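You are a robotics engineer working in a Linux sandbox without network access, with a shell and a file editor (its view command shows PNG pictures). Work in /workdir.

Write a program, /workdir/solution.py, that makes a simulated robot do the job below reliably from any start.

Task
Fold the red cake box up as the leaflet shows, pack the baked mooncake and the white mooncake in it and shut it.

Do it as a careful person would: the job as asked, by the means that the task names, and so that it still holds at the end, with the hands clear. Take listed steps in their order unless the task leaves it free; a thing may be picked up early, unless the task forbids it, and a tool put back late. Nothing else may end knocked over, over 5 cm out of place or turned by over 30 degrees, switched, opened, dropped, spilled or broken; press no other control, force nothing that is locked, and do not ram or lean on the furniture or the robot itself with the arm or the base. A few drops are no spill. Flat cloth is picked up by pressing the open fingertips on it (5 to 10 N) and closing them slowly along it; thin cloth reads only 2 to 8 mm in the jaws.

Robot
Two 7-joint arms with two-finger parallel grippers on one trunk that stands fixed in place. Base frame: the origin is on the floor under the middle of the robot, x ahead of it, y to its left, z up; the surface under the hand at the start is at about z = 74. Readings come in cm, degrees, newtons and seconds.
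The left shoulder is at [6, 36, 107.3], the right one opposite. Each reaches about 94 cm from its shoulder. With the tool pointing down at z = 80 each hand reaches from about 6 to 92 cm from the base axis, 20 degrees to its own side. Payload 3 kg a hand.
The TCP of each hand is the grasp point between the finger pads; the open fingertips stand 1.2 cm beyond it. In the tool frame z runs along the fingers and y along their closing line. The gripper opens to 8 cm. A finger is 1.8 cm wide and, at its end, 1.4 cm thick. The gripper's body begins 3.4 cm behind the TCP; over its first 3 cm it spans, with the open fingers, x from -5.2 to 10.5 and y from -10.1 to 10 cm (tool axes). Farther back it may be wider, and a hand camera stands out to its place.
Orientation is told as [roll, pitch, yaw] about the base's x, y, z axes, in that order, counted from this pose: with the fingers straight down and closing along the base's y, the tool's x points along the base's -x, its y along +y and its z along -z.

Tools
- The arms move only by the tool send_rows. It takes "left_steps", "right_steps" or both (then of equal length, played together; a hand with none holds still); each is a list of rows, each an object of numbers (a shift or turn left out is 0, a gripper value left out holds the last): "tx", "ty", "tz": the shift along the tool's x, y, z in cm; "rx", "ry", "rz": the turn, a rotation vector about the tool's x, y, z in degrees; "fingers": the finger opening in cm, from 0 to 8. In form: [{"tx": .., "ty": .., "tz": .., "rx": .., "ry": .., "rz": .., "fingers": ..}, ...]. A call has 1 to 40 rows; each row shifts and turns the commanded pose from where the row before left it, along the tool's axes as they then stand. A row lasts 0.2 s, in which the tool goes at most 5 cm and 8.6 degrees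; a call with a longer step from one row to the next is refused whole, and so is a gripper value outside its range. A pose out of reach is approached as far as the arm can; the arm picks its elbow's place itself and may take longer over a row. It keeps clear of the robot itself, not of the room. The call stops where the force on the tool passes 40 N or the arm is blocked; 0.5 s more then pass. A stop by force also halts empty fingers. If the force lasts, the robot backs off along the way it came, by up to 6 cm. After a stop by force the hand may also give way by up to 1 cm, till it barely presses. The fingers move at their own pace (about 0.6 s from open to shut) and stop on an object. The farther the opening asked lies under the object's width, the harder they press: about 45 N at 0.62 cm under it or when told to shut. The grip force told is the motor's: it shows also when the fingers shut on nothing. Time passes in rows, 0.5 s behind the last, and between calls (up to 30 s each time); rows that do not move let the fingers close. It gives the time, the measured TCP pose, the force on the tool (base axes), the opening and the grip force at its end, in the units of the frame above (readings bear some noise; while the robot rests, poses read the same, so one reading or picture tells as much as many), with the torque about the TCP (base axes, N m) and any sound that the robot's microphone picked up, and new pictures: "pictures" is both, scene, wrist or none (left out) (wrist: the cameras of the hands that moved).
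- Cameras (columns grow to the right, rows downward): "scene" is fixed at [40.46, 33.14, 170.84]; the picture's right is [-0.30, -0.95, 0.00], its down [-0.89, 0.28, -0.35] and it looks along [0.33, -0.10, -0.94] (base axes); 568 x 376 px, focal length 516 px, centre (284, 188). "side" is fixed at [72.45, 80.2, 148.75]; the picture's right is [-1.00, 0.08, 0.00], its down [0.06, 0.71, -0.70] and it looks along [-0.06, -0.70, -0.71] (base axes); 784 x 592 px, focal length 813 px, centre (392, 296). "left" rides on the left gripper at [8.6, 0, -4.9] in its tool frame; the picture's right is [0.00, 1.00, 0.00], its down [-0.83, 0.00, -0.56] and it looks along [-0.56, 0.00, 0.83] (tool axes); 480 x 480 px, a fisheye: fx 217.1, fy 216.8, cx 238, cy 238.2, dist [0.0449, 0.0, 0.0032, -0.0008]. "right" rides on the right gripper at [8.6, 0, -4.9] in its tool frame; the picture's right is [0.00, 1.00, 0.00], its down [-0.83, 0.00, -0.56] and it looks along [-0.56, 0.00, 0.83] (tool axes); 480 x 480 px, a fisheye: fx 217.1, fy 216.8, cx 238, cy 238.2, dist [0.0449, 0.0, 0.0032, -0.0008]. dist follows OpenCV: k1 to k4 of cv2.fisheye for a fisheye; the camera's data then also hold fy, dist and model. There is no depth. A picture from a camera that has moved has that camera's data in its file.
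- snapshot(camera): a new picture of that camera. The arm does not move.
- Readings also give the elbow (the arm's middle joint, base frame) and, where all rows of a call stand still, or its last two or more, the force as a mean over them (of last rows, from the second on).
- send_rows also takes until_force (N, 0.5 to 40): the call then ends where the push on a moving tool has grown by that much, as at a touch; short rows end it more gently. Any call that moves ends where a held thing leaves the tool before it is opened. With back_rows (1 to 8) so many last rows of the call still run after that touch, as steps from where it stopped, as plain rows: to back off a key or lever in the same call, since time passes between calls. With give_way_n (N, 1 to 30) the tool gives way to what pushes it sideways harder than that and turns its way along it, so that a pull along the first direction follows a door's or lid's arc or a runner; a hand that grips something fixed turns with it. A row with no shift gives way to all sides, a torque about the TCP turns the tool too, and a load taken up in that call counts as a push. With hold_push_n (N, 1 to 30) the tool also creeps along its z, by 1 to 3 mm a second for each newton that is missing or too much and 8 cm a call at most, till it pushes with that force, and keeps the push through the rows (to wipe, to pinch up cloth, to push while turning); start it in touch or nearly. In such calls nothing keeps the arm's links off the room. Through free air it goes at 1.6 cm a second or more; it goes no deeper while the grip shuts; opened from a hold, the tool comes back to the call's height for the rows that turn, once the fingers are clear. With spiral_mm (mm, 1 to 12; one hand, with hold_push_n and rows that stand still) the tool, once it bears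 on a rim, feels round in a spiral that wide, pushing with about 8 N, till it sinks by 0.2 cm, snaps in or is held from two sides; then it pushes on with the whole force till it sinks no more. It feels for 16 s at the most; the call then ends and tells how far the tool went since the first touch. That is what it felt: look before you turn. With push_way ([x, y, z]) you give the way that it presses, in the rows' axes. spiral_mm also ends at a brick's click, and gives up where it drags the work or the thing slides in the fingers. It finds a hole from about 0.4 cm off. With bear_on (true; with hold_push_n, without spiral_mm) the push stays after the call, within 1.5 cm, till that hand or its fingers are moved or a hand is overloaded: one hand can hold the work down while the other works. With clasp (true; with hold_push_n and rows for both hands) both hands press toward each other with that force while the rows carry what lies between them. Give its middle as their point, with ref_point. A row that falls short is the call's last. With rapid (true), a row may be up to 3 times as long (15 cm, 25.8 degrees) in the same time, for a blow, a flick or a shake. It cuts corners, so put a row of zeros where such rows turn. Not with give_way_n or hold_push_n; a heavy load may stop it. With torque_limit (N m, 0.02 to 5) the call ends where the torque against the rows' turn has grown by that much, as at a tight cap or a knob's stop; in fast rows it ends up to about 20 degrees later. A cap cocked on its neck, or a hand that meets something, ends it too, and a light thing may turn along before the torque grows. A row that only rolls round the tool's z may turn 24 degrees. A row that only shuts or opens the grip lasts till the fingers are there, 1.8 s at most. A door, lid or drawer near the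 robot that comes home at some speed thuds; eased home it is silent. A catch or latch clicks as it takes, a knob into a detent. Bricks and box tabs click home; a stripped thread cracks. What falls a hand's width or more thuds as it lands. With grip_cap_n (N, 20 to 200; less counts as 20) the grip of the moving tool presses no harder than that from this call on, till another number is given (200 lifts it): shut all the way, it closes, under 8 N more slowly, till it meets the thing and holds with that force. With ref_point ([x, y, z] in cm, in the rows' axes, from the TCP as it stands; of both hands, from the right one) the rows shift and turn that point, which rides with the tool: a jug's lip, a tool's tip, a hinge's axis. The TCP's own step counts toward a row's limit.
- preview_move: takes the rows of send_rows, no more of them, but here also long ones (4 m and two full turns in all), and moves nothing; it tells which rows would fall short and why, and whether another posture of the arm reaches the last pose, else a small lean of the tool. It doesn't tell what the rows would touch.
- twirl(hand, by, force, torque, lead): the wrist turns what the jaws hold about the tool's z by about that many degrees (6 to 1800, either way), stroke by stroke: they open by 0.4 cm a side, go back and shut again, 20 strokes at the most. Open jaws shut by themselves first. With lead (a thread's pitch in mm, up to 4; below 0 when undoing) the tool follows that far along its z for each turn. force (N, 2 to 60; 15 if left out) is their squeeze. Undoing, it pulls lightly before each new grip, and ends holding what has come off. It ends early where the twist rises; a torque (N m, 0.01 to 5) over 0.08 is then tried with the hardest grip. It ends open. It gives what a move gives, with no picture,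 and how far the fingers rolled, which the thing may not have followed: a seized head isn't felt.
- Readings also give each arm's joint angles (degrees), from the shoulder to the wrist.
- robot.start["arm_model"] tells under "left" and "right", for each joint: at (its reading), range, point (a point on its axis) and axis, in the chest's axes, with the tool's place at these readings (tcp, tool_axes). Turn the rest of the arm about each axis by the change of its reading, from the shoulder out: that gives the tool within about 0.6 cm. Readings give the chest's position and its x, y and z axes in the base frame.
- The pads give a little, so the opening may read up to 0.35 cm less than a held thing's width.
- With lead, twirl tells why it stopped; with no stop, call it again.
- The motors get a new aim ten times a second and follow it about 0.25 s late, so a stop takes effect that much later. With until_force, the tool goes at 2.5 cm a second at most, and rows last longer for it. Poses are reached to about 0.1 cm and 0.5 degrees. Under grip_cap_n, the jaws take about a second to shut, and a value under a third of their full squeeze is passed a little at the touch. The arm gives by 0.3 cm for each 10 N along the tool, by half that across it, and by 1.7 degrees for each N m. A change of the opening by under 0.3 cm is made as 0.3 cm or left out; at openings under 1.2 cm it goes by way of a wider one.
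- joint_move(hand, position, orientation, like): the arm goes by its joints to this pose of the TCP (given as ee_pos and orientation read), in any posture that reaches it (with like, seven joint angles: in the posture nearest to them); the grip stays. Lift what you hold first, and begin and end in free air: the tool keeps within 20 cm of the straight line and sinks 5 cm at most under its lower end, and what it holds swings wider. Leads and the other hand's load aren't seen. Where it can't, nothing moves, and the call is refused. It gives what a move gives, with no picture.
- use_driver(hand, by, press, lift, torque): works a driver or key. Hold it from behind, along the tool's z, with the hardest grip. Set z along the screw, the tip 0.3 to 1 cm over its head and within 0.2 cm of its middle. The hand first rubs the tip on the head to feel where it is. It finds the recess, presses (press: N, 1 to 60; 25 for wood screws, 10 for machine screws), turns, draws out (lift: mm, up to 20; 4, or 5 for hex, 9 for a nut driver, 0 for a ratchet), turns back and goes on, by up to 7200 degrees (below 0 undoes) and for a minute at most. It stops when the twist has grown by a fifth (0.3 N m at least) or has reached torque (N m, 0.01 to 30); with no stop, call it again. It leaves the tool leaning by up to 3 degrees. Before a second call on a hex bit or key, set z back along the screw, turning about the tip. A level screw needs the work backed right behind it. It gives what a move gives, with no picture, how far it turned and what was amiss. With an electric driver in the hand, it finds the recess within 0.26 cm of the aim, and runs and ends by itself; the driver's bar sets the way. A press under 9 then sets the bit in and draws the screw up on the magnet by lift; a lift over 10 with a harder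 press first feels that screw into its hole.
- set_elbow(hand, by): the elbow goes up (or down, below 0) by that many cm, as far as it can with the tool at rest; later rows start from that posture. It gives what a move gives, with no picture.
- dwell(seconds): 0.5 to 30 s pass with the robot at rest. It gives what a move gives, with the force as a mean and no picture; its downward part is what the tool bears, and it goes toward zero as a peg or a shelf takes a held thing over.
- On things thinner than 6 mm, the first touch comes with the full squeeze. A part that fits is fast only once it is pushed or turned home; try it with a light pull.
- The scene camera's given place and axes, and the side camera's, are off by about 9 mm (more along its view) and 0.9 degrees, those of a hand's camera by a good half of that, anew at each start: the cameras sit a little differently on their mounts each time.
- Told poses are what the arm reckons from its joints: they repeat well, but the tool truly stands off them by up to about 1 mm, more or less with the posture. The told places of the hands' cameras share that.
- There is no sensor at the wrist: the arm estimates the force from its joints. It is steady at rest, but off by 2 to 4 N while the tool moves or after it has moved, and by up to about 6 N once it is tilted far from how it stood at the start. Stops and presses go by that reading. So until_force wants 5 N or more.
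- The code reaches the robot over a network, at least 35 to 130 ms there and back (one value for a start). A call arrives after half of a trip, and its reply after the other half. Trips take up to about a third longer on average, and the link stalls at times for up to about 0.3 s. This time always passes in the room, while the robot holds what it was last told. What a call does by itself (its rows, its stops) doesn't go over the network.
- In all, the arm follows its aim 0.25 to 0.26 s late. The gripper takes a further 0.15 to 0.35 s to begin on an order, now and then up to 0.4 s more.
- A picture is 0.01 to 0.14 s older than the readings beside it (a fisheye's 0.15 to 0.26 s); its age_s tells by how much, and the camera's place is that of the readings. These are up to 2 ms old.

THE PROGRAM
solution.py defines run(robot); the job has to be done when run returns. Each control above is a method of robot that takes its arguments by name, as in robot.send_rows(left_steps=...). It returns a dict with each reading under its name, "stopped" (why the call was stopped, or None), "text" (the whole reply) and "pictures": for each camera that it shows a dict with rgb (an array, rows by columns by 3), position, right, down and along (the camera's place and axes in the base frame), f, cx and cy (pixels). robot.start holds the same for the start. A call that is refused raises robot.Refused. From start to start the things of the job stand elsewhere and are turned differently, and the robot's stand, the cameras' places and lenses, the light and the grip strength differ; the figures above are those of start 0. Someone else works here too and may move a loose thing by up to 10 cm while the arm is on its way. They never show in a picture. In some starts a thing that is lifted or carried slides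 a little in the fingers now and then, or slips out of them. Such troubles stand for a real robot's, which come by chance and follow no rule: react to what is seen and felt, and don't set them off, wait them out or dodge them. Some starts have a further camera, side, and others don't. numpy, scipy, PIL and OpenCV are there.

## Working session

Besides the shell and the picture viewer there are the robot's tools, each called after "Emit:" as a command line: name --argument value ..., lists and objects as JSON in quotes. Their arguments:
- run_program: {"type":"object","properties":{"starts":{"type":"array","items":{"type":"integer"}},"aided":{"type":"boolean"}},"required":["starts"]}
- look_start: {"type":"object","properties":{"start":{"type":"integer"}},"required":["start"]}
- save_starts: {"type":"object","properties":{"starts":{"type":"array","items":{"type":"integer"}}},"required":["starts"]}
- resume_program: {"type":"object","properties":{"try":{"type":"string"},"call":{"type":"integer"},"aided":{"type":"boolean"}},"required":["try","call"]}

Start 0 reads:
clock: 0.0
left_ee_pos: [48.67, 45.11, 100.5]
left_orientation: [0.0, 0.0, 0.0]
left_wrist_force: [0.0, 0.0, 0.0]
left_wrist_torque: [0.0, 0.0, 0.0]
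left_grip_width: 7.99
left_gripper_force: 0.0
left_joint angles: [-13.5, -14.1, 1.5, 144.7, 0.5, 49.4, -12.4]
left_elbow: [6.39, 35.91, 139.99]
right_ee_pos: [48.31, -4.69, 98.17]
right_orientation: [0.0, 0.0, 0.0]
right_wrist_force: [0.0, 0.0, 0.0]
right_wrist_torque: [0.0, 0.0, 0.0]
right_grip_width: 7.99
right_gripper_force: 0.0
right_joint angles: [30.8, 2.8, 5.7, 129.3, -0.4, 47.9, 36.7]
right_elbow: [13.91, -30.3, 138.5]
chest position: [0.01, 0.02, 107.3]
chest axes: [[1.0, 0.0, 0.0], [0.0, 1.0, 0.0], [0.0, 0.0, 1.0]]
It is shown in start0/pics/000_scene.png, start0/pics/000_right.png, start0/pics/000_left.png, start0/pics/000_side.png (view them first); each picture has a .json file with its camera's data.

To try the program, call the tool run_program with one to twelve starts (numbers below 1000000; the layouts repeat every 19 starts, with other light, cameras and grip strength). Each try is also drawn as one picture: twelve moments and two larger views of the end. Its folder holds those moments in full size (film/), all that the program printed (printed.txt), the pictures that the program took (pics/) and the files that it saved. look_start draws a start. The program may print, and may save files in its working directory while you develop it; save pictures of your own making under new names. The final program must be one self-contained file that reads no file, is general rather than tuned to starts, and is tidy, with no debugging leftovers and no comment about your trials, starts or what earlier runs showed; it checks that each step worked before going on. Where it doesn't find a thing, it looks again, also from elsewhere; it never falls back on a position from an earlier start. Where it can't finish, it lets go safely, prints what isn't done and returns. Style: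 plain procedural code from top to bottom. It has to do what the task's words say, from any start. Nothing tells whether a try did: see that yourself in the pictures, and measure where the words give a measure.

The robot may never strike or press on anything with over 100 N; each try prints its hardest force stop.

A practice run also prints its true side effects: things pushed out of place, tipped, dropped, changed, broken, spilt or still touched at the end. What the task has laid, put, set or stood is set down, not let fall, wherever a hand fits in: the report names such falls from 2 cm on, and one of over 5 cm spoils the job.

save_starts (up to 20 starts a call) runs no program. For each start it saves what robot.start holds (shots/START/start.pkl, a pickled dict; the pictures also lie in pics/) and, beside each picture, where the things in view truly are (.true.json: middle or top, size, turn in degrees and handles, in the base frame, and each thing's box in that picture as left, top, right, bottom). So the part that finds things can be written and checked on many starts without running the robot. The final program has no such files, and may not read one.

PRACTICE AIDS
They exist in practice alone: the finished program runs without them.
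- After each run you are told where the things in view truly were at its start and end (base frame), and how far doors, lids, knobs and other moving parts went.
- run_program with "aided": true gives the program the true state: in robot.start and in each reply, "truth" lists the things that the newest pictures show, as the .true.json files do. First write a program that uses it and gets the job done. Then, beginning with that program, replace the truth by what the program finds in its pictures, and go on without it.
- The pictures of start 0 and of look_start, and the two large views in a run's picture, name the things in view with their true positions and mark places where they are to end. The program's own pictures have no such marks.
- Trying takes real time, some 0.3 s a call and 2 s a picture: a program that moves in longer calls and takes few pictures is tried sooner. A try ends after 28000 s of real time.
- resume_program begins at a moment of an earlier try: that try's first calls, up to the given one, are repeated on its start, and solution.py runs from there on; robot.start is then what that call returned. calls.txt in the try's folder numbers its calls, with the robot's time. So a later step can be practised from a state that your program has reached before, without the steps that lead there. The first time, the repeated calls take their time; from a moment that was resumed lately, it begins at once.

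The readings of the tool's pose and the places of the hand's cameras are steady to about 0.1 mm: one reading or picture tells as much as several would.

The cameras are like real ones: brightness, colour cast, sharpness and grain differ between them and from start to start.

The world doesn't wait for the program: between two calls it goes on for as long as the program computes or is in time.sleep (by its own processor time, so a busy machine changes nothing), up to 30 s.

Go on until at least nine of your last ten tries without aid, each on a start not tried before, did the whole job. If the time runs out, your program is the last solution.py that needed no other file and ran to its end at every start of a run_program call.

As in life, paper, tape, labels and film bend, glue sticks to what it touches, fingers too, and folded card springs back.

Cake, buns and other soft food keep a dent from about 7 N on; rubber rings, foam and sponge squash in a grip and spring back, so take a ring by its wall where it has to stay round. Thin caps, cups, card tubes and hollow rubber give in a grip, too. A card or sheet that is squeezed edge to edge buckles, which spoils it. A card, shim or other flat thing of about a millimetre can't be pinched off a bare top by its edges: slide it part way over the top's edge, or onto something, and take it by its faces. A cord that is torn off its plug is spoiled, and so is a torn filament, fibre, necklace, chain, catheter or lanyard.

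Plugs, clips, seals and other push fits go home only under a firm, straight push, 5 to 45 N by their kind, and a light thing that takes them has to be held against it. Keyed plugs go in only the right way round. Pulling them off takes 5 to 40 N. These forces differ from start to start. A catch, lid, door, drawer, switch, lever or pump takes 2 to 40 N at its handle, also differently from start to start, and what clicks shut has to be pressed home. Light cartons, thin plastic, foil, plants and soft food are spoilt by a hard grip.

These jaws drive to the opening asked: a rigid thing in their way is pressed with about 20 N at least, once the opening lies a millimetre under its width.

```bash
cd /workdir; ls -laR . | head -60; cat start0/pics/*.json; nproc; free -g
```

```text
.:
total 16
drwxr-xr-x  4 agent agent 4096 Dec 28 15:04 .
drwxr-xr-x 22 root  root  4096 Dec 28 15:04 ..
drwxr-xr-x  2 agent agent 4096 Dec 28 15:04 pics
drwxr-xr-x  3 agent agent 4096 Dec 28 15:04 start0

./pics:
total 8
drwxr-xr-x 2 agent agent 4096 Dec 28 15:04 .
drwxr-xr-x 4 agent agent 4096 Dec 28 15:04 ..

./start0:
total 12
drwxr-xr-x 3 agent agent 4096 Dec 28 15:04 .
drwxr-xr-x 4 agent agent 4096 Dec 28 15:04 ..
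drwxr-xr-x 2 agent agent 4096 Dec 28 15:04 pics

./start0/pics:
total 1552
drwxr-xr-x 2 agent agent   4096 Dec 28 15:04 .
drwxr-xr-x 3 agent agent   4096 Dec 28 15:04 ..
-rw-r--r-- 1 agent agent    266 Jan  1  1970 000_left.json
-rw-r--r-- 1 agent agent 287415 Jan  1  1970 000_left.png
-rw-r--r-- 1 agent agent    267 Jan  1  1970 000_right.json
-rw-r--r-- 1 agent agent 292213 Jan  1  1970 000_right.png
-rw-r--r-- 1 agent agent    196 Jan  1  1970 000_scene.json
-rw-r--r-- 1 agent agent 350438 Jan  1  1970 000_scene.png
-rw-r--r-- 1 agent agent    193 Jan  1  1970 000_side.json
-rw-r--r-- 1 agent agent 624184 Jan  1  1970 000_side.png
{"position": [40.02, 45.13, 105.41], "right": [-0.0001, 1.0, -0.0008], "down": [0.8271, 0.0006, 0.562], "along": [0.562, -0.0006, -0.8271], "f": 217.1, "cx": 238.0, "cy": 238.2, "fy": 216.8, "dist": [0.0449, 0.0, 0.0032, -0.0008], "model": "fisheye", "age_s": 0.199}{"position": [39.58, -4.68, 103.07], "right": [-0.0002, 1.0, 0.0005], "down": [0.8266, -0.0002, 0.5628], "along": [0.5628, 0.0005, -0.8266], "f": 217.1, "cx": 238.0, "cy": 238.2, "fy": 216.8, "dist": [0.0449, 0.0, 0.0032, -0.0008], "model": "fisheye", "age_s": 0.241}{"position": [40.46, 33.14, 170.84], "right": [-0.2994, -0.9541, 0.0], "down": [-0.8945, 0.2807, -0.348], "along": [0.3321, -0.1042, -0.9375], "f": 516.5, "cx": 284.0, "cy": 188.0, "age_s": 0.083}{"position": [72.45, 80.2, 148.75], "right": [-0.9967, 0.0813, 0.0], "down": [0.058, 0.7107, -0.7011], "along": [-0.057, -0.6988, -0.7131], "f": 813.3, "cx": 392.0, "cy": 296.0, "age_s": 0.063}2
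               total        used        free      shared  buff/cache   available
Mem:               3           0           3           0           0           3
Swap:              0           0           0
```

View /workdir/start0/pics/000_scene.png

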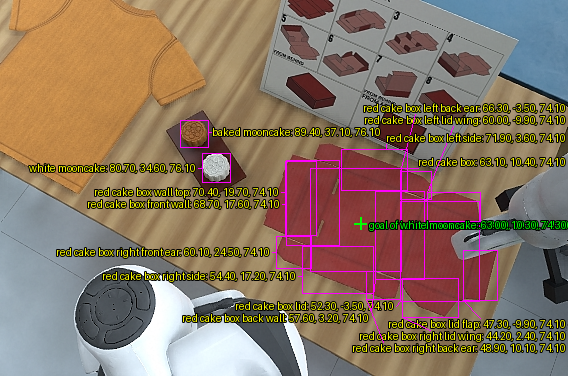

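View /workdir/start0/pics/000_side.png

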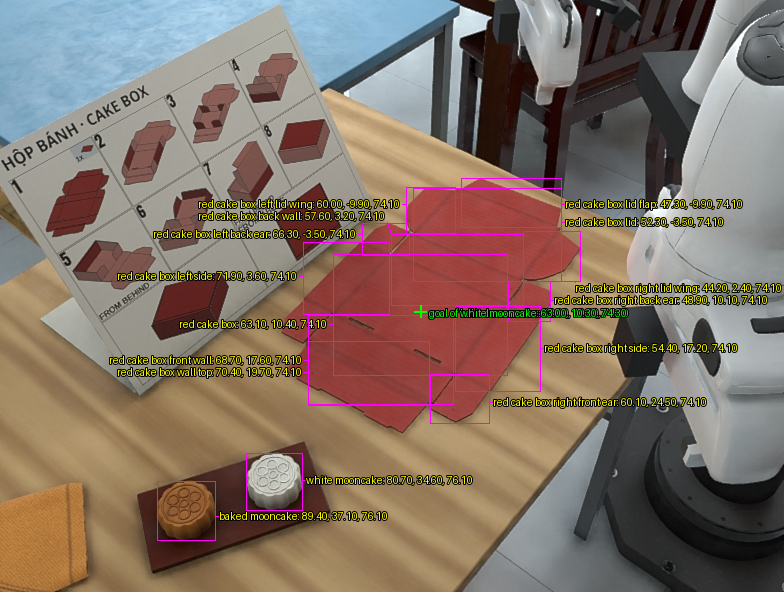

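View /workdir/start0/pics/000_right.png

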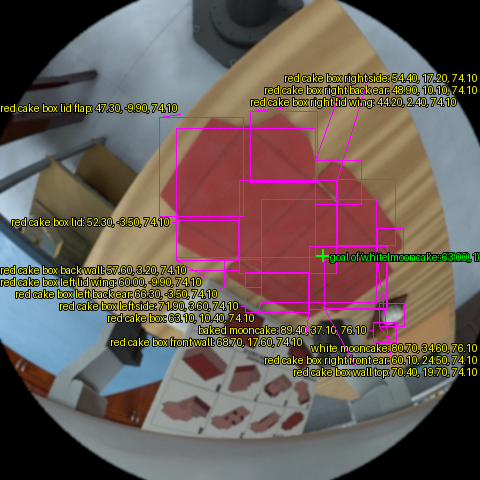

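View /workdir/start0/pics/000_left.png

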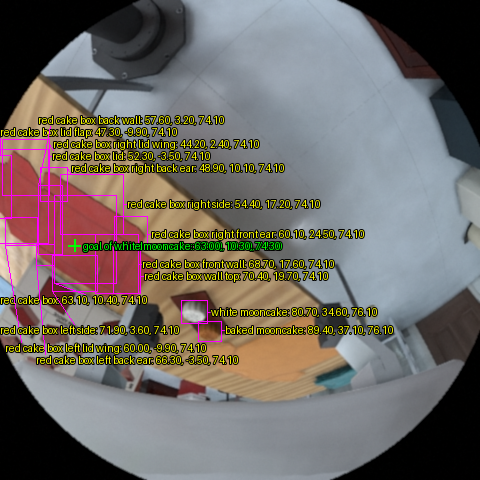

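Emit:
save_starts --starts '[0,1,2,3,4,5,6,7,8,9,10,11,12,13,14,15,16,17,18]'

```text
shots/0: start.pkl, pics/000_scene.true.json, pics/000_right.true.json, pics/000_left.true.json, pics/000_side.true.json
shots/1: start.pkl, pics/000_scene.true.json, pics/000_right.true.json, pics/000_left.true.json, pics/000_side.true.json
shots/2: start.pkl, pics/000_scene.true.json, pics/000_right.true.json, pics/000_left.true.json, pics/000_side.true.json
shots/3: start.pkl, pics/000_scene.true.json, pics/000_right.true.json, pics/000_left.true.json, pics/000_side.true.json
shots/4: start.pkl, pics/000_scene.true.json, pics/000_right.true.json, pics/000_left.true.json, pics/000_side.true.json
shots/5: start.pkl, pics/000_scene.true.json, pics/000_right.true.json, pics/000_left.true.json, pics/000_side.true.json
shots/6: start.pkl, pics/000_scene.true.json, pics/000_right.true.json, pics/000_left.true.json, pics/000_side.true.json
shots/7: start.pkl, pics/000_scene.true.json, pics/000_right.true.json, pics/000_left.true.json, pics/000_side.true.json
shots/8: start.pkl, pics/000_scene.true.json, pics/000_right.true.json, pics/000_left.true.json, pics/000_side.true.json
shots/9: start.pkl, pics/000_scene.true.json, pics/000_right.true.json, pics/000_left.true.json, pics/000_side.true.json
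shots/10: start.pkl, pics/000_scene.true.json, pics/000_right.true.json, pics/000_left.true.json, pics/000_side.true.json
shots/11: start.pkl, pics/000_scene.true.json, pics/000_right.true.json, pics/000_left.true.json, pics/000_side.true.json
shots/12: start.pkl, pics/000_scene.true.json, pics/000_right.true.json, pics/000_left.true.json, pics/000_side.true.json
shots/13: start.pkl, pics/000_scene.true.json, pics/000_right.true.json, pics/000_left.true.json, pics/000_side.true.json
shots/14: start.pkl, pics/000_scene.true.json, pics/000_right.true.json, pics/000_left.true.json, pics/000_side.true.json
shots/15: start.pkl, pics/000_scene.true.json, pics/000_right.true.json, pics/000_left.true.json, pics/000_side.true.json
shots/16: start.pkl, pics/000_scene.true.json, pics/000_right.true.json, pics/000_left.true.json, pics/000_side.true.json
shots/17: start.pkl, pics/000_scene.true.json, pics/000_right.true.json, pics/000_left.true.json, pics/000_side.true.json
shots/18: start.pkl, pics/000_scene.true.json, pics/000_right.true.json, pics/000_left.true.json, pics/000_side.true.json
```

```bash
cd /workdir; ls -R shots | head -40; python3 -c "import sys; print(sys.version)"; pip list 2>/dev/null | head -80
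```

```text
shots:
0
1
10
11
12
13
14
15
16
17
18
2
3
4
5
6
7
8
9

shots/0:
pics
start.pkl

shots/0/pics:
000_left.json
000_left.png
000_left.true.json
000_right.json
000_right.png
000_right.true.json
000_scene.json
000_scene.png
000_scene.true.json
000_side.json
000_side.png
000_side.true.json

shots/1:
3.13.15 (main, Aug  5 2026, 12:25:43) [GCC 15.3.0]
```

```bash
cd /workdir; cat shots/0/pics/000_scene.true.json; echo; python3 -c "
import pickle
s=pickle.load(open('shots/0/start.pkl','rb'))
for k,v in s.items():
    if k!='pictures': print(k,':',v)
    else:
        for c,p in v.items(): print(c,{a:(b if a!='rgb' else b.shape) for a,b in p.items()})
"; python3 -c "
import pkgutil
print([m.name for m in pkgutil.iter_modules() if 'site-packages' in str(m.module_finder)])"
```

```text
{"time_s": 0.0, "things": [{"name": "red cake box", "centre": [63.1, 10.4, 74.1], "size": [17.3, 13.3, 0.3], "yaw": 142.0, "tilt": 0, "foot_top_z": [74.0, 74.3], "box": [310, 168, 401, 271]}, {"name": "baked mooncake", "centre": [89.4, 37.1, 76.1], "size": [5.4, 5.4, 2.6], "yaw": 36.0, "tilt": 0, "foot_top_z": [74.8, 77.4], "box": [180, 120, 208, 147]}, {"name": "red cake box inside", "top": [63.0, 10.3, 74.3], "size": [14.6, 9.6], "yaw": 142.0}, {"name": "white mooncake", "centre": [80.7, 34.6, 76.1], "size": [5.4, 5.4, 2.6], "yaw": 36.0, "tilt": 0, "foot_top_z": [74.8, 77.4], "box": [202, 153, 230, 182]}, {"name": "red cake box lid", "centre": [52.3, -3.5, 74.1], "moves": "turns", "axis": [-0.79, 0.61, 0.0], "pivot": [56.1, 1.4, 74.1], "now": -0.0, "shut_open": [90.0, 0.0], "box": [400, 201, 479, 301]}, {"name": "red cake box lid flap", "centre": [47.3, -9.9, 74.1], "handles": [[46.6, -10.9, 74.1]], "moves": "turns", "axis": [-0.79, 0.61, 0.0], "pivot": [48.5, -8.3, 74.1], "now": 0.0,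 "shut_open": [90.0, 0.0], "box": [463, 250, 497, 300]}, {"name": "red cake box right lid wing", "centre": [44.2, 2.4, 74.1], "handles": [[42.4, 2.4, 74.1]], "moves": "turns", "axis": [0.61, 0.79, 0.0], "pivot": [45.8, 1.5, 74.1], "now": 0.0, "shut_open": [90.0, 0.0], "box": [402, 278, 458, 317]}, {"name": "red cake box back wall", "centre": [57.6, 3.2, 74.1], "moves": "turns", "axis": [-0.79, 0.61, 0.0], "pivot": [59.0, 5.1, 74.1], "now": -0.0, "shut_open": [90.0, 0.0], "box": [375, 191, 424, 279]}, {"name": "red cake box left lid wing", "centre": [60.0, -9.9, 74.1], "handles": [[60.4, -11.6, 74.1]], "moves": "turns", "axis": [-0.61, -0.79, 0.0], "pivot": [58.8, -8.6, 74.1], "now": 0.0, "shut_open": [90.0, 0.0], "box": [427, 192, 480, 221]}, {"name": "red cake box right back ear", "centre": [48.9, 10.1, 74.1], "handles": [[48.0, 8.2, 74.1]], "moves": "turns", "axis": [-0.79, 0.61, 0.0], "pivot": [50.5, 12.3, 74.1], "now": 0.0, "shut_open": [90.0, 0.0], "box": [366, 271, 400, 299]}, {"name": "red cake box left back ear", "centre": [66.3, -3.5, 74.1], "handles": [[64.3, -4.5, 74.1]], "moves": "turns", "axis": [-0.79, 0.61, 0.0], "pivot": [68.0, -1.4, 74.1], "now": 0.0, "shut_open": [90.0, 0.0], "box": [400, 171, 431, 199]}, {"name": "red cake box right side", "centre": [54.4, 17.2, 74.1], "moves": "turns", "axis": [0.61, 0.79, 0.0], "pivot": [56.3, 15.7, 74.1], "now": 0.0, "shut_open": [90.0, 0.0], "box": [302, 246, 373, 293]}, {"name": "red cake box left side", "centre": [71.9, 3.6, 74.1], "moves": "turns", "axis": [-0.61, -0.79, 0.0], "pivot": [70.0, 5.1, 74.1], "now": 0.0, "shut_open": [90.0, 0.0], "box": [341, 149, 407, 190]}, {"name": "red cake box right front ear", "centre": [60.1, 24.5, 74.1], "handles": [[61.8, 26.0, 74.1]], "moves": "turns", "axis": [0.79, -0.61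, 0.0], "pivot": [58.3, 22.2, 74.1], "now": -0.0, "shut_open": [90.0, 0.0], "box": [276, 236, 311, 268]}, {"name": "red cake box front wall", "centre": [68.7, 17.6, 74.1], "moves": "turns", "axis": [0.79, -0.61, 0.0], "pivot": [67.2, 15.6, 74.1], "now": -0.0, "shut_open": [90.0, 0.0], "box": [286, 160, 339, 245]}, {"name": "red cake box wall top", "centre": [70.4, 19.7, 74.1], "moves": "turns", "axis": [0.79, -0.61, 0.0], "pivot": [70.2, 19.4, 74.1], "now": -0.0, "shut_open": [90.0, 0.0], "box": [285, 161, 316, 235]}]}
stopped : None
text : clock: 0.0
left_ee_pos: [48.67, 45.11, 100.5]
left_orientation: [0.0, 0.0, 0.0]
left_wrist_force: [0.0, 0.0, 0.0]
left_wrist_torque: [0.0, 0.0, 0.0]
left_grip_width: 7.99
left_gripper_force: 0.0
left_joint angles: [-13.5, -14.1, 1.5, 144.7, 0.5, 49.4, -12.4]
left_elbow: [6.39, 35.91, 139.99]
right_ee_pos: [48.31, -4.69, 98.17]
right_orientation: [0.0, 0.0, 0.0]
right_wrist_force: [0.0, 0.0, 0.0]
right_wrist_torque: [0.0, 0.0, 0.0]
right_grip_width: 7.99
right_gripper_force: 0.0
right_joint angles: [30.8, 2.8, 5.7, 129.3, -0.4, 47.9, 36.7]
right_elbow: [13.91, -30.3, 138.5]
chest position: [0.01, 0.02, 107.3]
chest axes: [[1.0, 0.0, 0.0], [0.0, 1.0, 0.0], [0.0, 0.0, 1.0]]
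clock : 0.0
left_ee_pos : [48.67, 45.11, 100.5]
left_orientation : [0.0, 0.0, 0.0]
left_wrist_force : [0.0, 0.0, 0.0]
left_wrist_torque : [0.0, 0.0, 0.0]
left_grip_width : 7.99
left_gripper_force : 0.0
left_joint angles : [-13.5, -14.1, 1.5, 144.7, 0.5, 49.4, -12.4]
left_elbow : [6.39, 35.91, 139.99]
right_ee_pos : [48.31, -4.69, 98.17]
right_orientation : [0.0, 0.0, 0.0]
right_wrist_force : [0.0, 0.0, 0.0]
right_wrist_torque : [0.0, 0.0, 0.0]
right_grip_width : 7.99
right_gripper_force : 0.0
right_joint angles : [30.8, 2.8, 5.7, 129.3, -0.4, 47.9, 36.7]
right_elbow : [13.91, -30.3, 138.5]
chest position : [0.01, 0.02, 107.3]
chest axes : [[1.0, 0.0, 0.0], [0.0, 1.0, 0.0], [0.0, 0.0, 1.0]]
scene {'position': array([ 40.46,  33.14, 170.84]), 'right': array([-0.2994, -0.9541,  0.    ]), 'down': array([-0.8945,  0.2807, -0.348 ]), 'along': array([ 0.3321, -0.1042, -0.9375]), 'f': 516.5, 'cx': 284.0, 'cy': 188.0, 'age_s': 0.083, 'rgb': (376, 568, 3)}
right {'position': array([ 39.58,  -4.68, 103.07]), 'right': array([-2.e-04,  1.e+00,  5.e-04]), 'down': array([ 8.266e-01, -2.000e-04,  5.628e-01]), 'along': array([ 5.628e-01,  5.000e-04, -8.266e-01]), 'f': 217.1, 'cx': 238.0, 'cy': 238.2, 'fy': 216.8, 'dist': array([ 0.0449,  0.    ,  0.0032, -0.0008]), 'model': 'fisheye', 'age_s': 0.241, 'rgb': (480, 480, 3)}
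left {'position': array([ 40.02,  45.13, 105.41]), 'right': array([-1.e-04,  1.e+00, -8.e-04]), 'down': array([8.271e-01, 6.000e-04, 5.620e-01]), 'along': array([ 5.620e-01, -6.000e-04, -8.271e-01]), 'f': 217.1, 'cx': 238.0, 'cy': 238.2, 'fy': 216.8, 'dist': array([ 0.0449,  0.    ,  0.0032, -0.0008]), 'model': 'fisheye', 'age_s': 0.199, 'rgb': (480, 480, 3)}
side {'position': array([ 72.45,  80.2 , 148.75]), 'right': array([-0.9967,  0.0813,  0.    ]), 'down': array([ 0.058 ,  0.7107, -0.7011]), 'along': array([-0.057 , -0.6988, -0.7131]), 'f': 813.3, 'cx': 392.0, 'cy': 296.0, 'age_s': 0.063, 'rgb': (592, 784, 3)}
arm_model : {'left': {'at': [-13.53, -14.08, 1.45, 144.72, 0.49, 49.37, -12.39], 'range': [[-164.0, 164.0], [-99.0, 99.0], [-164.0, 164.0], [6.0, 174.0], [-164.0, 164.0], [-33.0, 179.0], [-209.0, 119.0]], 'point': [[6.0, 36.0, 0.0], [6.0, 36.0, 0.0], [-1.47, 34.2, 30.65], [6.35, 35.87, 32.66], [40.07, 43.23, 13.9], [40.07, 43.23, 13.9], [48.66, 45.12, 3.2]], 'axis': [[0.0, 0.0, -1.0], [-0.2339, 0.9723, 0.0], [0.2365, 0.0569, -0.97], [-0.2099, 0.9777, 0.0062], [-0.741, -0.1632, 0.6514], [-0.2153, 0.9765, -0.0003], [0.0002, 0.0003, 1.0]], 'slides': [False, False, False, False, False, False, False], 'tcp': [48.66, 45.12, -6.8], 'tool_axes': [[-1.0, -0.0008, 0.0002], [-0.0008, 1.0, -0.0003], [-0.0002, -0.0003, -1.0]]}, 'right': {'at': [30.84, 2.81, 5.69, 129.28, -0.35, 47.88, 36.71], 'range': [[-164.0, 164.0], [-99.0, 99.0], [-164.0, 164.0], [6.0, 174.0], [-164.0, 164.0], [-33.0, 179.0], [-209.0, 119.0]], 'point': [[6.0, -36.0, 0.0], [6.0, -36.0, 0.0], [7.33, -35.21, 31.56], [13.95, -30.3, 31.16], [41.24, -9.97, 11.55], [41.24, -9.97, 11.55], [48.3, -4.7, 0.86]], 'axis': [[0.0, 0.0, 1.0], [-0.5126, 0.8586, 0.0], [0.0421, 0.0251, 0.9988], [-0.5951, 0.8036, 0.0049],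 [0.5946, 0.4444, -0.6701], [-0.5984, 0.8012, 0.0003], [0.0005, 0.0007, -1.0]], 'slides': [False, False, False, False, False, False, False], 'tcp': [48.3, -4.69, -9.14], 'tool_axes': [[-1.0, -0.0008, -0.0005], [-0.0008, 1.0, 0.0007], [0.0005, 0.0007, -1.0]]}}
['OpenGL', 'PIL', 'absl', 'etils', 'fsspec', 'glfw', 'importlib_resources', 'mujoco', 'numpy', 'scipy', 'typing_extensions', 'zipp']
```

View /workdir/shots/0/pics/000_side.png

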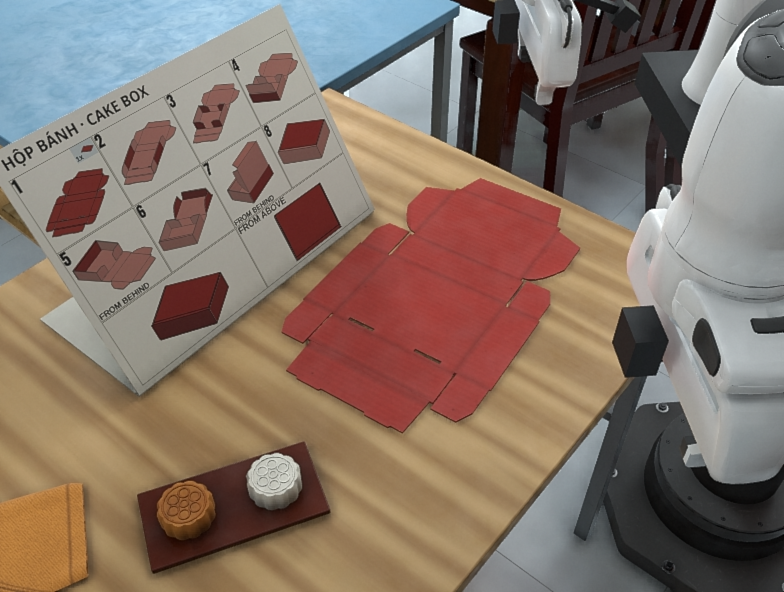

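```bash
cd /workdir; mkdir -p w; python3 -c "
import cv2, mujoco; print(cv2.__version__, mujoco.__version__)
import numpy as np
im=cv2.imread('shots/0/pics/000_side.png')
src=np.float32([[-22,150],[281,5],[375,213],[138,392]])
dst=np.float32([[0,0],[1400,0],[1400,1000],[0,1000]])
H=cv2.getPerspectiveTransform(src,dst)
cv2.imwrite('w/leaf.png',cv2.warpPerspective(im,H,(1400,1000),flags=cv2.INTER_CUBIC))
ims=[cv2.imread(f'shots/{i}/pics/000_scene.png') for i in range(19)]
print([i.shape for i in ims])
ims=[cv2.putText(cv2.resize(x,(480,320)),str(i),(5,30),0,1,(0,255,255),2) for i,x in enumerate(ims)]
ims.append(ims[0]*0)
cv2.imwrite('w/all.png',np.vstack([np.hstack(ims[i*4:i*4+4]) for i in range(5)]))
"
python3 - <<'E'
import json,pickle
for i in range(19):
    T={}
    for c in ['scene','side','left','right']:
        for t in json.load(open(f'/workdir/shots/{i}/pics/000_{c}.true.json'))['things']: T[t['name']]=t
    s=pickle.load(open(f'/workdir/shots/{i}/start.pkl','rb'))
    b=T['red cake box']
    print(i,b['centre'],b['size'],b['yaw'],T['red cake box inside']['size'],'lid',T['red cake box lid']['centre'],[(n,t['centre'],t['size']) for n,t in T.items() if 'cake box' not in n],s['left_ee_pos'],s['right_ee_pos'],s['chest position'])
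    if i==0: print(list(T))
E
```

```text
4.12.0 3.10.0
[(376, 568, 3), (376, 568, 3), (376, 568, 3), (376, 568, 3), (376, 568, 3), (376, 568, 3), (376, 568, 3), (376, 568, 3), (376, 568, 3), (376, 568, 3), (376, 568, 3), (376, 568, 3), (376, 568, 3), (376, 568, 3), (376, 568, 3), (376, 568, 3), (376, 568, 3), (376, 568, 3), (376, 568, 3)]
0 [63.1, 10.4, 74.1] [17.3, 13.3, 0.3] 142.0 [14.6, 9.6] lid [52.3, -3.5, 74.1] [('baked mooncake', [89.4, 37.1, 76.1], [5.4, 5.4, 2.6]), ('white mooncake', [80.7, 34.6, 76.1], [5.4, 5.4, 2.6])] [48.67, 45.11, 100.5] [48.31, -4.69, 98.17] [0.01, 0.02, 107.3]
['red cake box', 'baked mooncake', 'red cake box inside', 'white mooncake', 'red cake box lid', 'red cake box lid flap', 'red cake box right lid wing', 'red cake box back wall', 'red cake box left lid wing', 'red cake box right back ear', 'red cake box left back ear', 'red cake box right side', 'red cake box left side', 'red cake box right front ear', 'red cake box front wall', 'red cake box wall top']Traceback (most recent call last):
  File "<stdin>", line 8, in <module>
KeyError: 'red cake box lid'
```

View /workdir/w/leaf.png

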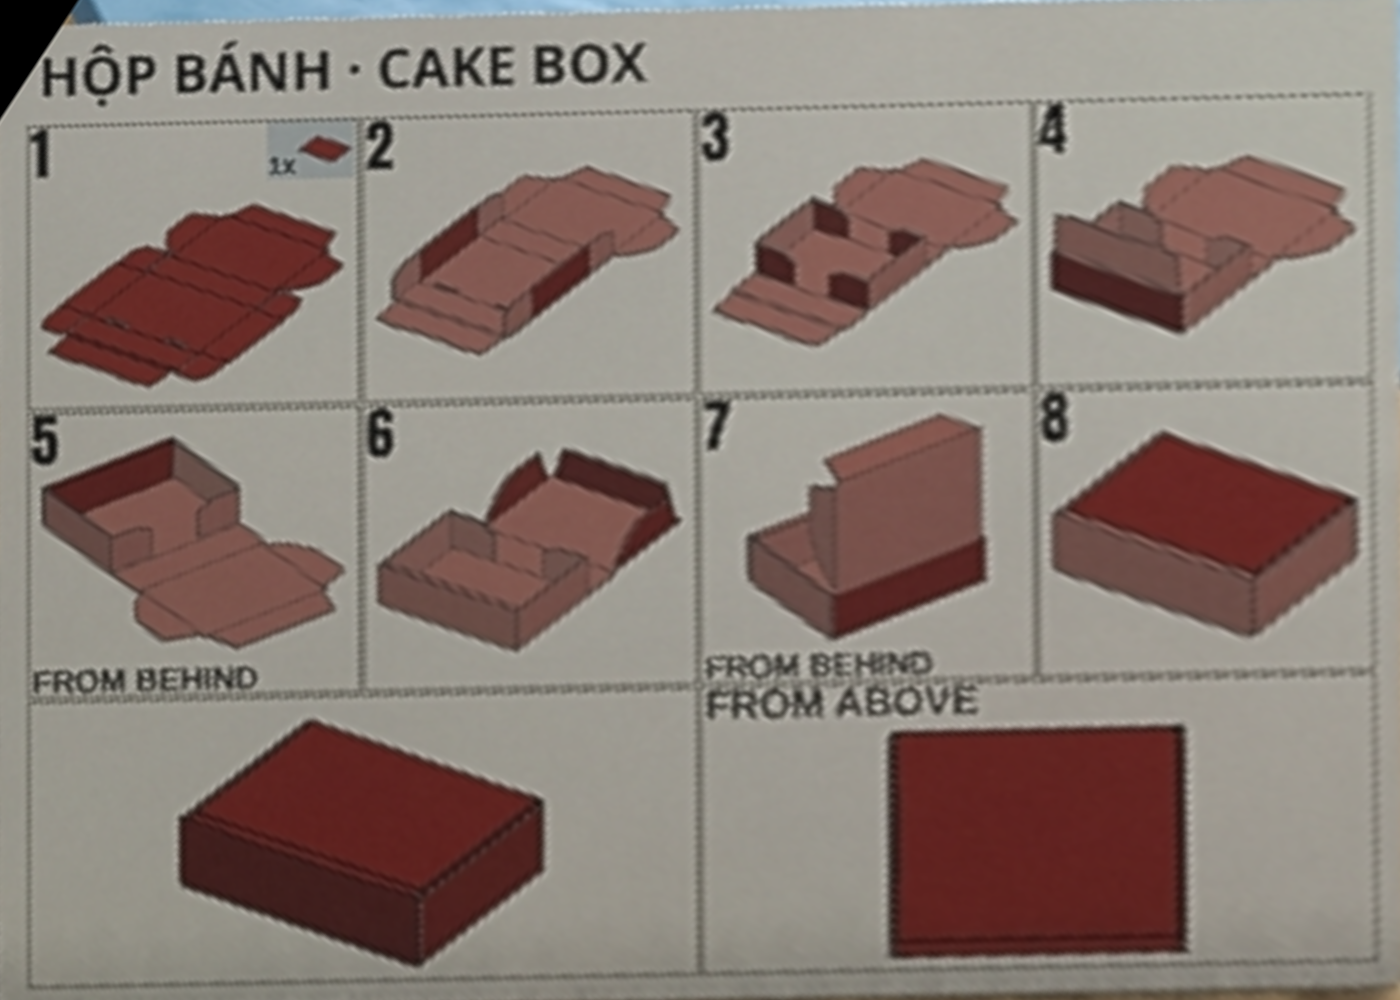

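View /workdir/w/all.png

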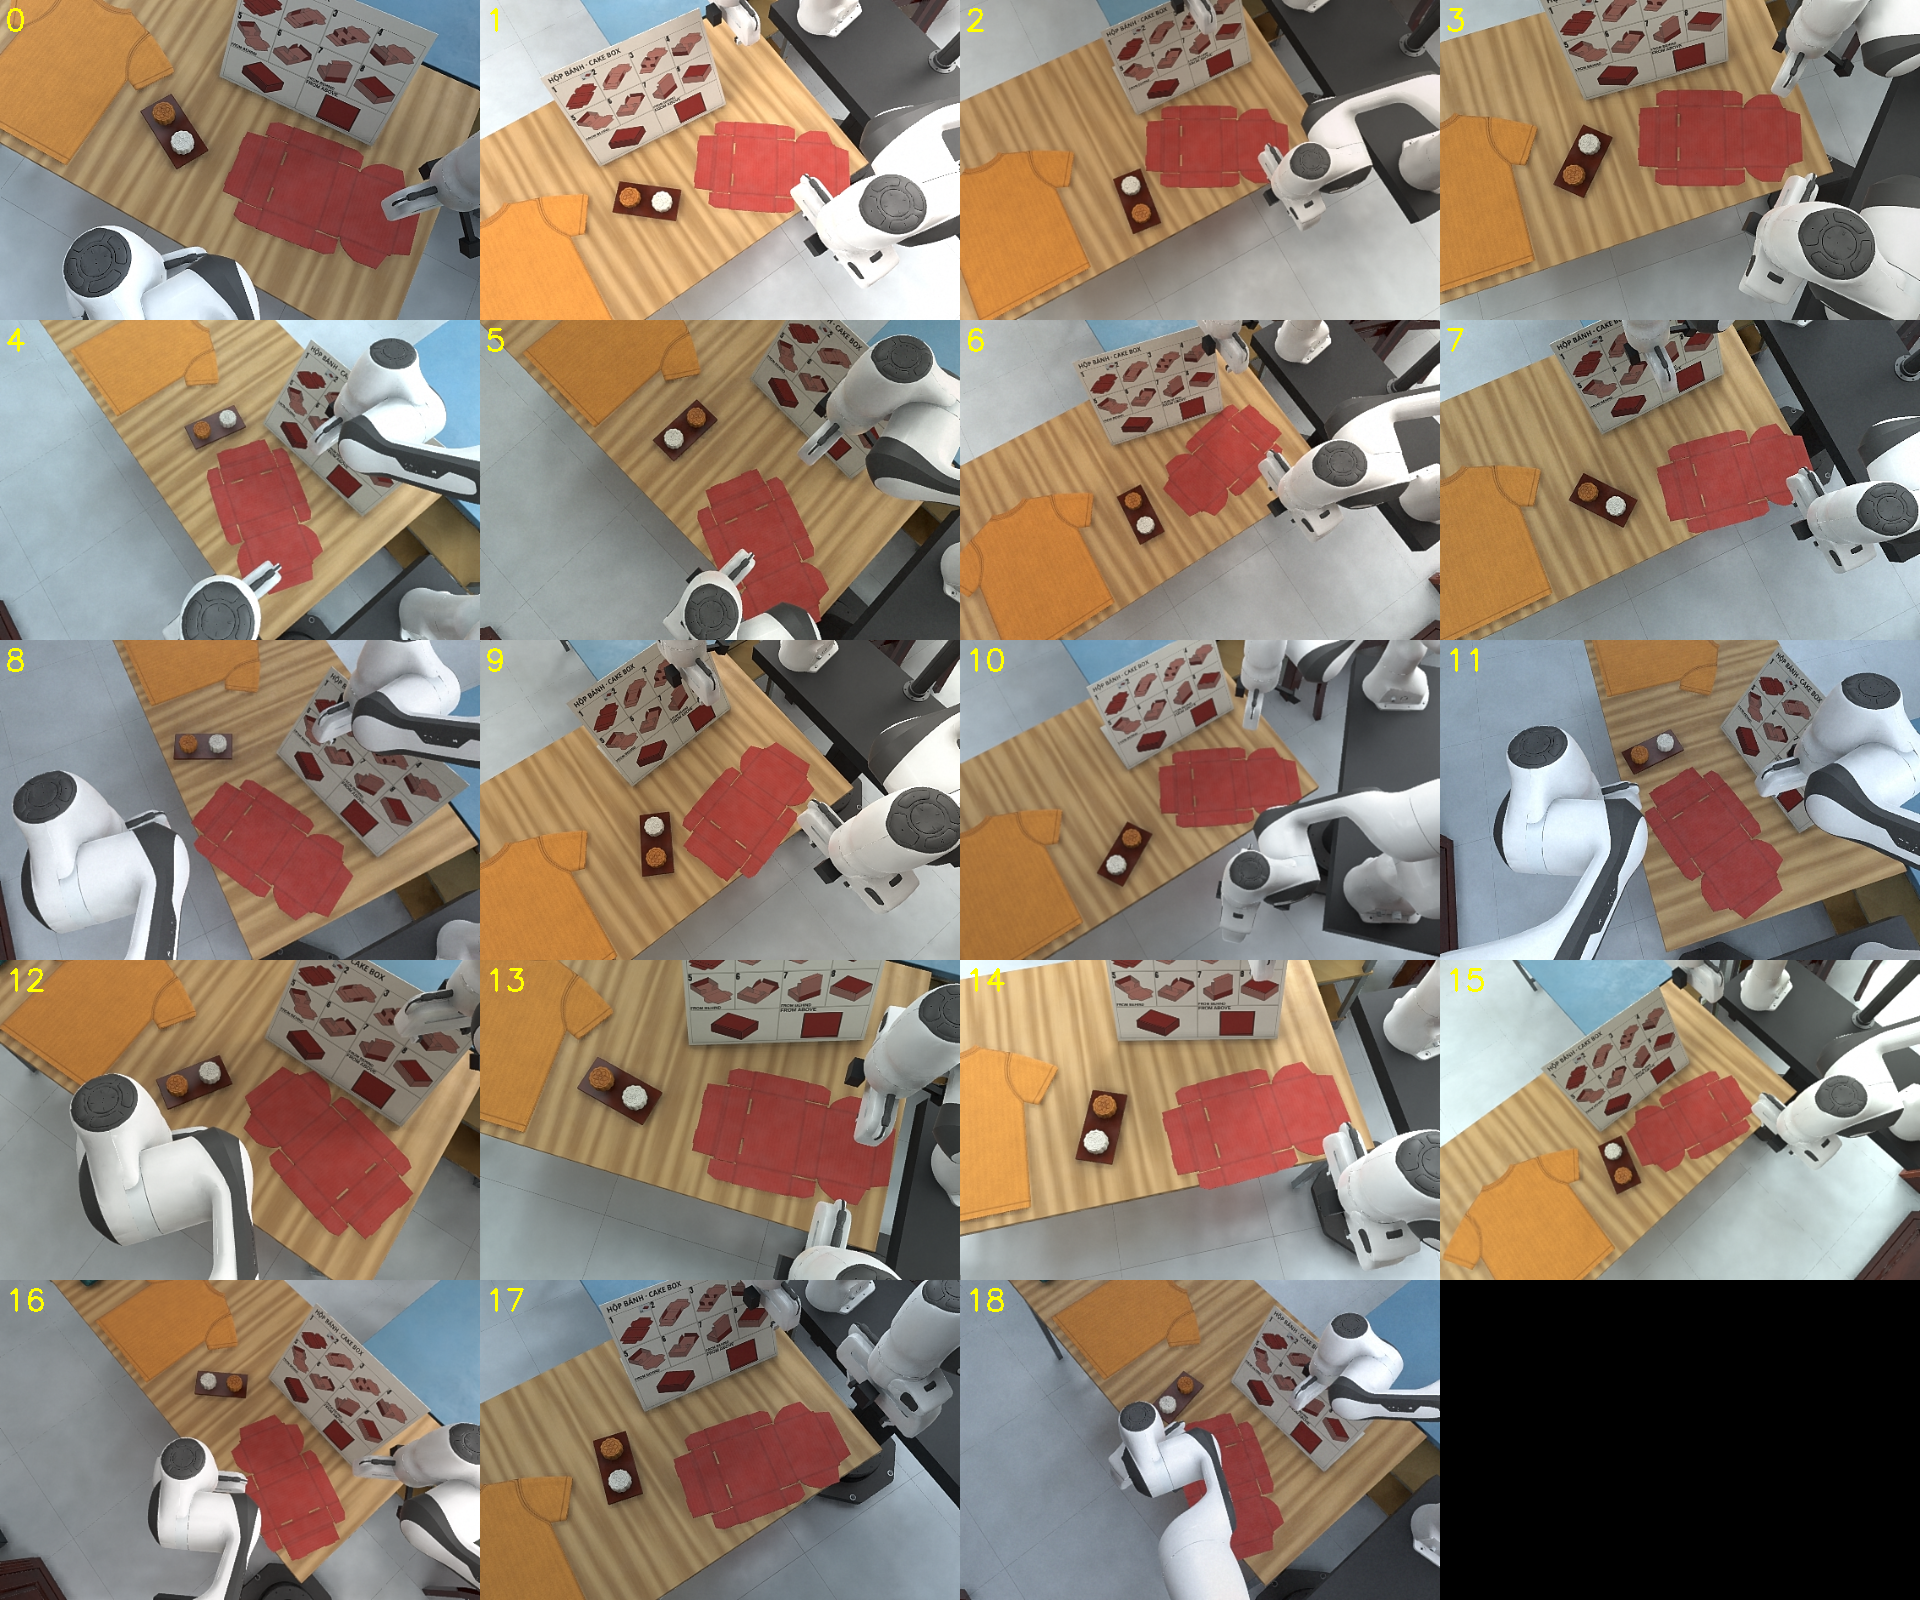

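```bash
cd /workdir
python3 - <<'E'
import json,pickle,numpy as np
for i in range(19):
    T={}
    for c in ['scene','side','left','right']:
        for t in json.load(open(f'/workdir/shots/{i}/pics/000_{c}.true.json'))['things']: T[t['name']]=t
    s=pickle.load(open(f'/workdir/shots/{i}/start.pkl','rb'))
    b=T['red cake box']
    f=np.array(T['red cake box front wall']['centre'])-b['centre']
    print(i,b['centre'],b['size'],b['yaw'],'frontdir %.0f'%np.degrees(np.arctan2(f[1],f[0])),[(n[:5],t['centre'],t['size']) for n,t in T.items() if 'cake box' not in n],s['left_ee_pos'],s['right_ee_pos'],s['chest position'])
    if i in (0,3,9,12):
        u=f[:2]/np.linalg.norm(f[:2]); v=np.array([-u[1],u[0]])
        for n,t in T.items():
            if 'pivot' in t:
                L=lambda p: np.round([(np.array(p[:2])-b['centre'][:2])@u,(np.array(p[:2])-b['centre'][:2])@v],2)
                print('     ',n,'c',L(t['centre']),'piv',L(t['pivot']),[L(h) for h in t.get('handles',[])],t['shut_open'],t['now'])
E
```

```text
0 [63.1, 10.4, 74.1] [17.3, 13.3, 0.3] 142.0 frontdir 52 [('baked', [89.4, 37.1, 76.1], [5.4, 5.4, 2.6]), ('white', [80.7, 34.6, 76.1], [5.4, 5.4, 2.6])] [48.67, 45.11, 100.5] [48.31, -4.69, 98.17] [0.01, 0.02, 107.3]
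      red cake box lid c [-1.76e+01 -1.00e-02] piv [-11.4  -0. ] [] [90.0, 0.0] -0.0
      red cake box lid flap c [-2.572e+01  1.000e-02] piv [-23.72   0.04] [array([-26.94,  -0.05])] [90.0, 0.0] 0.0
      red cake box right lid wing c [-17.92  10.01] piv [-17.65   8.19] [array([-19.02,  11.43])] [90.0, 0.0] 0.0
      red cake box back wall c [-9.06 -0.08] piv [-6.7  -0.02] [] [90.0, 0.0] -0.0
      red cake box left lid wing c [-17.93 -10.02] piv [-17.64  -8.27] [array([-19.02, -11.38])] [90.0, 0.0] 0.0
      red cake box right back ear c [-8.95 11.02] piv [-6.24 11.11] [array([-11.01,  10.57])] [90.0, 0.0] 0.0
      red cake box left back ear c [ -9.01 -11.06] piv [ -6.31 -11.11] [array([-11.02, -10.09])] [90.0, 0.0] 0.0
      red cake box right side c [ 0.03 11.04] piv [0.01 8.62] [] [90.0, 0.0] 0.0
      red cake box left side c [  0.04 -11.12] piv [ 0.05 -8.7 ] [] [90.0, 0.0] 0.0
      red cake box right front ear c [ 9.29 11.02] piv [ 6.37 11.03] [array([11.52, 10.6 ])] [90.0, 0.0] -0.0
      red cake box front wall c [ 9.12 -0.  ] piv [ 6.62 -0.04] [] [90.0, 0.0] -0.0
      red cake box wall top c [11.82 -0.05] piv [11.46 -0.08] [] [90.0, 0.0] -0.0
1 [54.7, -5.1, 74.1] [17.3, 13.3, 0.3] 52.0 frontdir -38 [('baked', [89.3, -16.1, 76.1], [5.4, 5.4, 2.6]), ('white', [82.5, -10.1, 76.1], [5.4, 5.4, 2.6])] [60.01, 20.25, 105.07] [46.69, -31.75, 101.42] [-0.01, 0.0, 107.3]Traceback (most recent call last):
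  File "<stdin>", line 8, in <module>
KeyError: 'red cake box front wall'
```

```bash
cd /workdir
python3 - <<'E'
import json,pickle,numpy as np
for i in range(19):
    T={}
    for c in ['scene','side','left','right']:
        for t in json.load(open(f'/workdir/shots/{i}/pics/000_{c}.true.json'))['things']: T[t['name']]=t
    s=pickle.load(open(f'/workdir/shots/{i}/start.pkl','rb'))
    b=T['red cake box']
    print(i,b['centre'],b['size'],b['yaw'],[(n[:5],t['centre'],t['size']) for n,t in T.items() if 'cake box' not in n],s['left_ee_pos'],s['right_ee_pos'],s['chest position'],len(T))
    if i==1: print(list(T))
E
```

```text
0 [63.1, 10.4, 74.1] [17.3, 13.3, 0.3] 142.0 [('baked', [89.4, 37.1, 76.1], [5.4, 5.4, 2.6]), ('white', [80.7, 34.6, 76.1], [5.4, 5.4, 2.6])] [48.67, 45.11, 100.5] [48.31, -4.69, 98.17] [0.01, 0.02, 107.3] 16
1 [54.7, -5.1, 74.1] [17.3, 13.3, 0.3] 52.0 [('baked', [89.3, -16.1, 76.1], [5.4, 5.4, 2.6]), ('white', [82.5, -10.1, 76.1], [5.4, 5.4, 2.6])] [60.01, 20.25, 105.07] [46.69, -31.75, 101.42] [-0.01, 0.0, 107.3] 16
['red cake box', 'baked mooncake', 'red cake box inside', 'white mooncake', 'red cake box left front ear', 'cake box leaflet', 'red cake box left side', 'red cake box right back ear', 'red cake box right lid wing', 'red cake box right side', 'red cake box left back ear', 'red cake box front wall', 'red cake box wall top', 'red cake box inner wall', 'red cake box back wall', 'red cake box right front ear']
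2 [63.2, -2.5, 74.1] [17.3, 13.3, 0.3] 62.0 [('baked', [88.7, 8.4, 76.1], [5.4, 5.4, 2.6]), ('white', [87.9, -0.5, 76.1], [5.4, 5.4, 2.6])] [55.96, 25.35, 100.18] [52.71, -27.15, 104.24] [-0.0, 0.0, 107.3] 16
3 [59.9, 14.1, 74.1] [17.3, 13.3, 0.3] 117.0 [('baked', [85.0, 38.8, 76.1], [5.4, 5.4, 2.6]), ('white', [85.5, 29.8, 76.1], [5.4, 5.4, 2.6])] [40.15, 32.59, 107.29] [48.34, -4.01, 97.17] [0.0, 0.0, 107.31] 16
4 [59.8, -20.6, 74.1] [17.3, 13.3, 0.3] 71.0 [('baked', [86.9, -19.0, 76.1], [5.4, 5.4, 2.6]), ('white', [85.2, -27.8, 76.1], [5.4, 5.4, 2.6])] [40.91, 3.61, 107.0] [55.21, -39.57, 98.87] [-0.0, -0.0, 107.32] 16
5 [53.9, -1.3, 74.1] [17.3, 13.3, 0.3] 69.0 [('baked', [89.2, -12.7, 76.1], [5.4, 5.4, 2.6]), ('white', [89.2, -3.7, 76.1], [5.4, 5.4, 2.6])] [53.58, 16.04, 100.25] [58.84, -22.79, 107.47] [0.01, 0.01, 107.29] 16
6 [49.7, -12.6, 74.2] [17.3, 13.3, 0.3] -78.0 [('baked', [88.5, -14.0, 76.1], [5.4, 5.4, 2.6]), ('white', [88.9, -5.0, 76.1], [5.4, 5.4, 2.6])] [56.73, 13.01, 104.16] [46.27, -30.38, 101.44] [0.01, 0.0, 107.3] 16
7 [52.7, 6.2, 74.1] [17.3, 13.3, 0.3] 80.0 [('baked', [88.5, -6.2, 76.1], [5.4, 5.4, 2.6]), ('white', [82.8, 0.8, 76.1], [5.4, 5.4, 2.6])] [44.47, 25.71, 101.15] [59.08, -21.53, 100.87] [-0.0, 0.0, 107.29] 16
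8 [54.8, -1.6, 74.1] [17.3, 13.3, 0.3] 118.0 [('baked', [89.1, 4.6, 76.1], [5.4, 5.4, 2.6]), ('white', [85.3, -3.6, 76.1], [5.4, 5.4, 2.6])] [53.52, 27.6, 105.24] [60.87, -27.05, 100.93] [0.01, -0.0, 107.32] 16
9 [60.4, 0.0, 74.1] [17.3, 13.3, 0.3] 105.0 [('baked', [86.7, -4.7, 76.1], [5.4, 5.4, 2.6]), ('white', [82.3, -12.6, 76.1], [5.4, 5.4, 2.6])] [58.72, 22.94, 105.34] [55.84, -28.48, 101.19] [-0.01, -0.01, 107.3] 16
10 [56.8, 13.7, 74.1] [17.3, 13.3, 0.3] 107.0 [('baked', [76.7, 36.6, 76.1], [5.4, 5.4, 2.6]), ('white', [78.8, 45.3, 76.1], [5.4, 5.4, 2.6])] [43.06, 51.56, 97.87] [48.39, 3.56, 105.94] [-0.01, 0.01, 107.29] 16
11 [55.9, -6.9, 74.1] [17.3, 13.3, 0.3] 107.0 [('baked', [82.2, 5.3, 76.1], [5.4, 5.4, 2.6]), ('white', [84.1, -3.5, 76.1], [5.4, 5.4, 2.6])] [52.48, 19.3, 105.1] [48.23, -22.48, 105.46] [-0.0, -0.01, 107.31] 16
12 [54.3, 3.5, 74.1] [17.3, 13.3, 0.3] -60.0 [('baked', [80.3, 39.6, 76.1], [5.4, 5.4, 2.6]), ('white', [82.4, 30.8, 76.1], [5.4, 5.4, 2.6]), ('cake ', [81.3, 35.2, 74.4], [9.0, 18.0, 0.8])] [53.36, 41.49, 105.0] [67.29, -11.03, 108.05] [0.0, -0.0, 107.3] 16
13 [49.4, -31.2, 74.1] [17.3, 13.3, 0.3] 94.0 [('baked', [90.2, -31.5, 76.1], [5.4, 5.4, 2.6]), ('white', [81.4, -29.5, 76.1], [5.4, 5.4, 2.6])] [40.78, -5.06, 105.19] [36.95, -35.67, 102.01] [0.01, -0.01, 107.3] 16
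14 [57.8, -19.3, 74.1] [17.3, 13.3, 0.3] 93.0 [('baked', [88.3, -30.0, 76.1], [5.4, 5.4, 2.6]), ('white', [91.4, -21.6, 76.1], [5.4, 5.4, 2.6])] [48.2, 5.67, 102.61] [50.47, -47.34, 100.19] [-0.0, 0.0, 107.3] 16
15 [57.4, -13.9, 74.1] [17.3, 13.3, 0.3] -103.0 [('baked', [92.6, -15.5, 76.1], [5.4, 5.4, 2.6]), ('white', [90.1, -24.1, 76.1], [5.4, 5.4, 2.6])] [54.67, 8.82, 99.95] [44.32, -36.15, 106.28] [0.03, 0.02, 107.31] 16
16 [48.0, 9.9, 74.1] [17.3, 13.3, 0.3] -62.0 [('baked', [85.1, 31.7, 76.1], [5.4, 5.4, 2.6]), ('white', [85.2, 40.7, 76.1], [5.4, 5.4, 2.6])] [46.49, 35.31, 99.41] [52.03, -8.4, 101.08] [-0.02, -0.0, 107.31] 16
17 [60.0, -2.8, 74.1] [17.3, 13.3, 0.3] 78.0 [('baked', [86.9, -24.6, 76.1], [5.4, 5.4, 2.6]), ('white', [89.0, -15.8, 76.1], [5.4, 5.4, 2.6])] [40.59, 6.27, 105.75] [40.43, -26.79, 97.26] [-0.01, 0.01, 107.28] 16
18 [60.1, -0.4, 74.1] [17.3, 13.3, 0.3] 67.0 [('baked', [88.7, -8.9, 76.1], [5.4, 5.4, 2.6]), ('white', [86.9, -0.1, 76.1], [5.4, 5.4, 2.6])] [65.69, 18.76, 100.14] [53.78, -25.87, 101.19] [-0.01, 0.01, 107.32] 16
```

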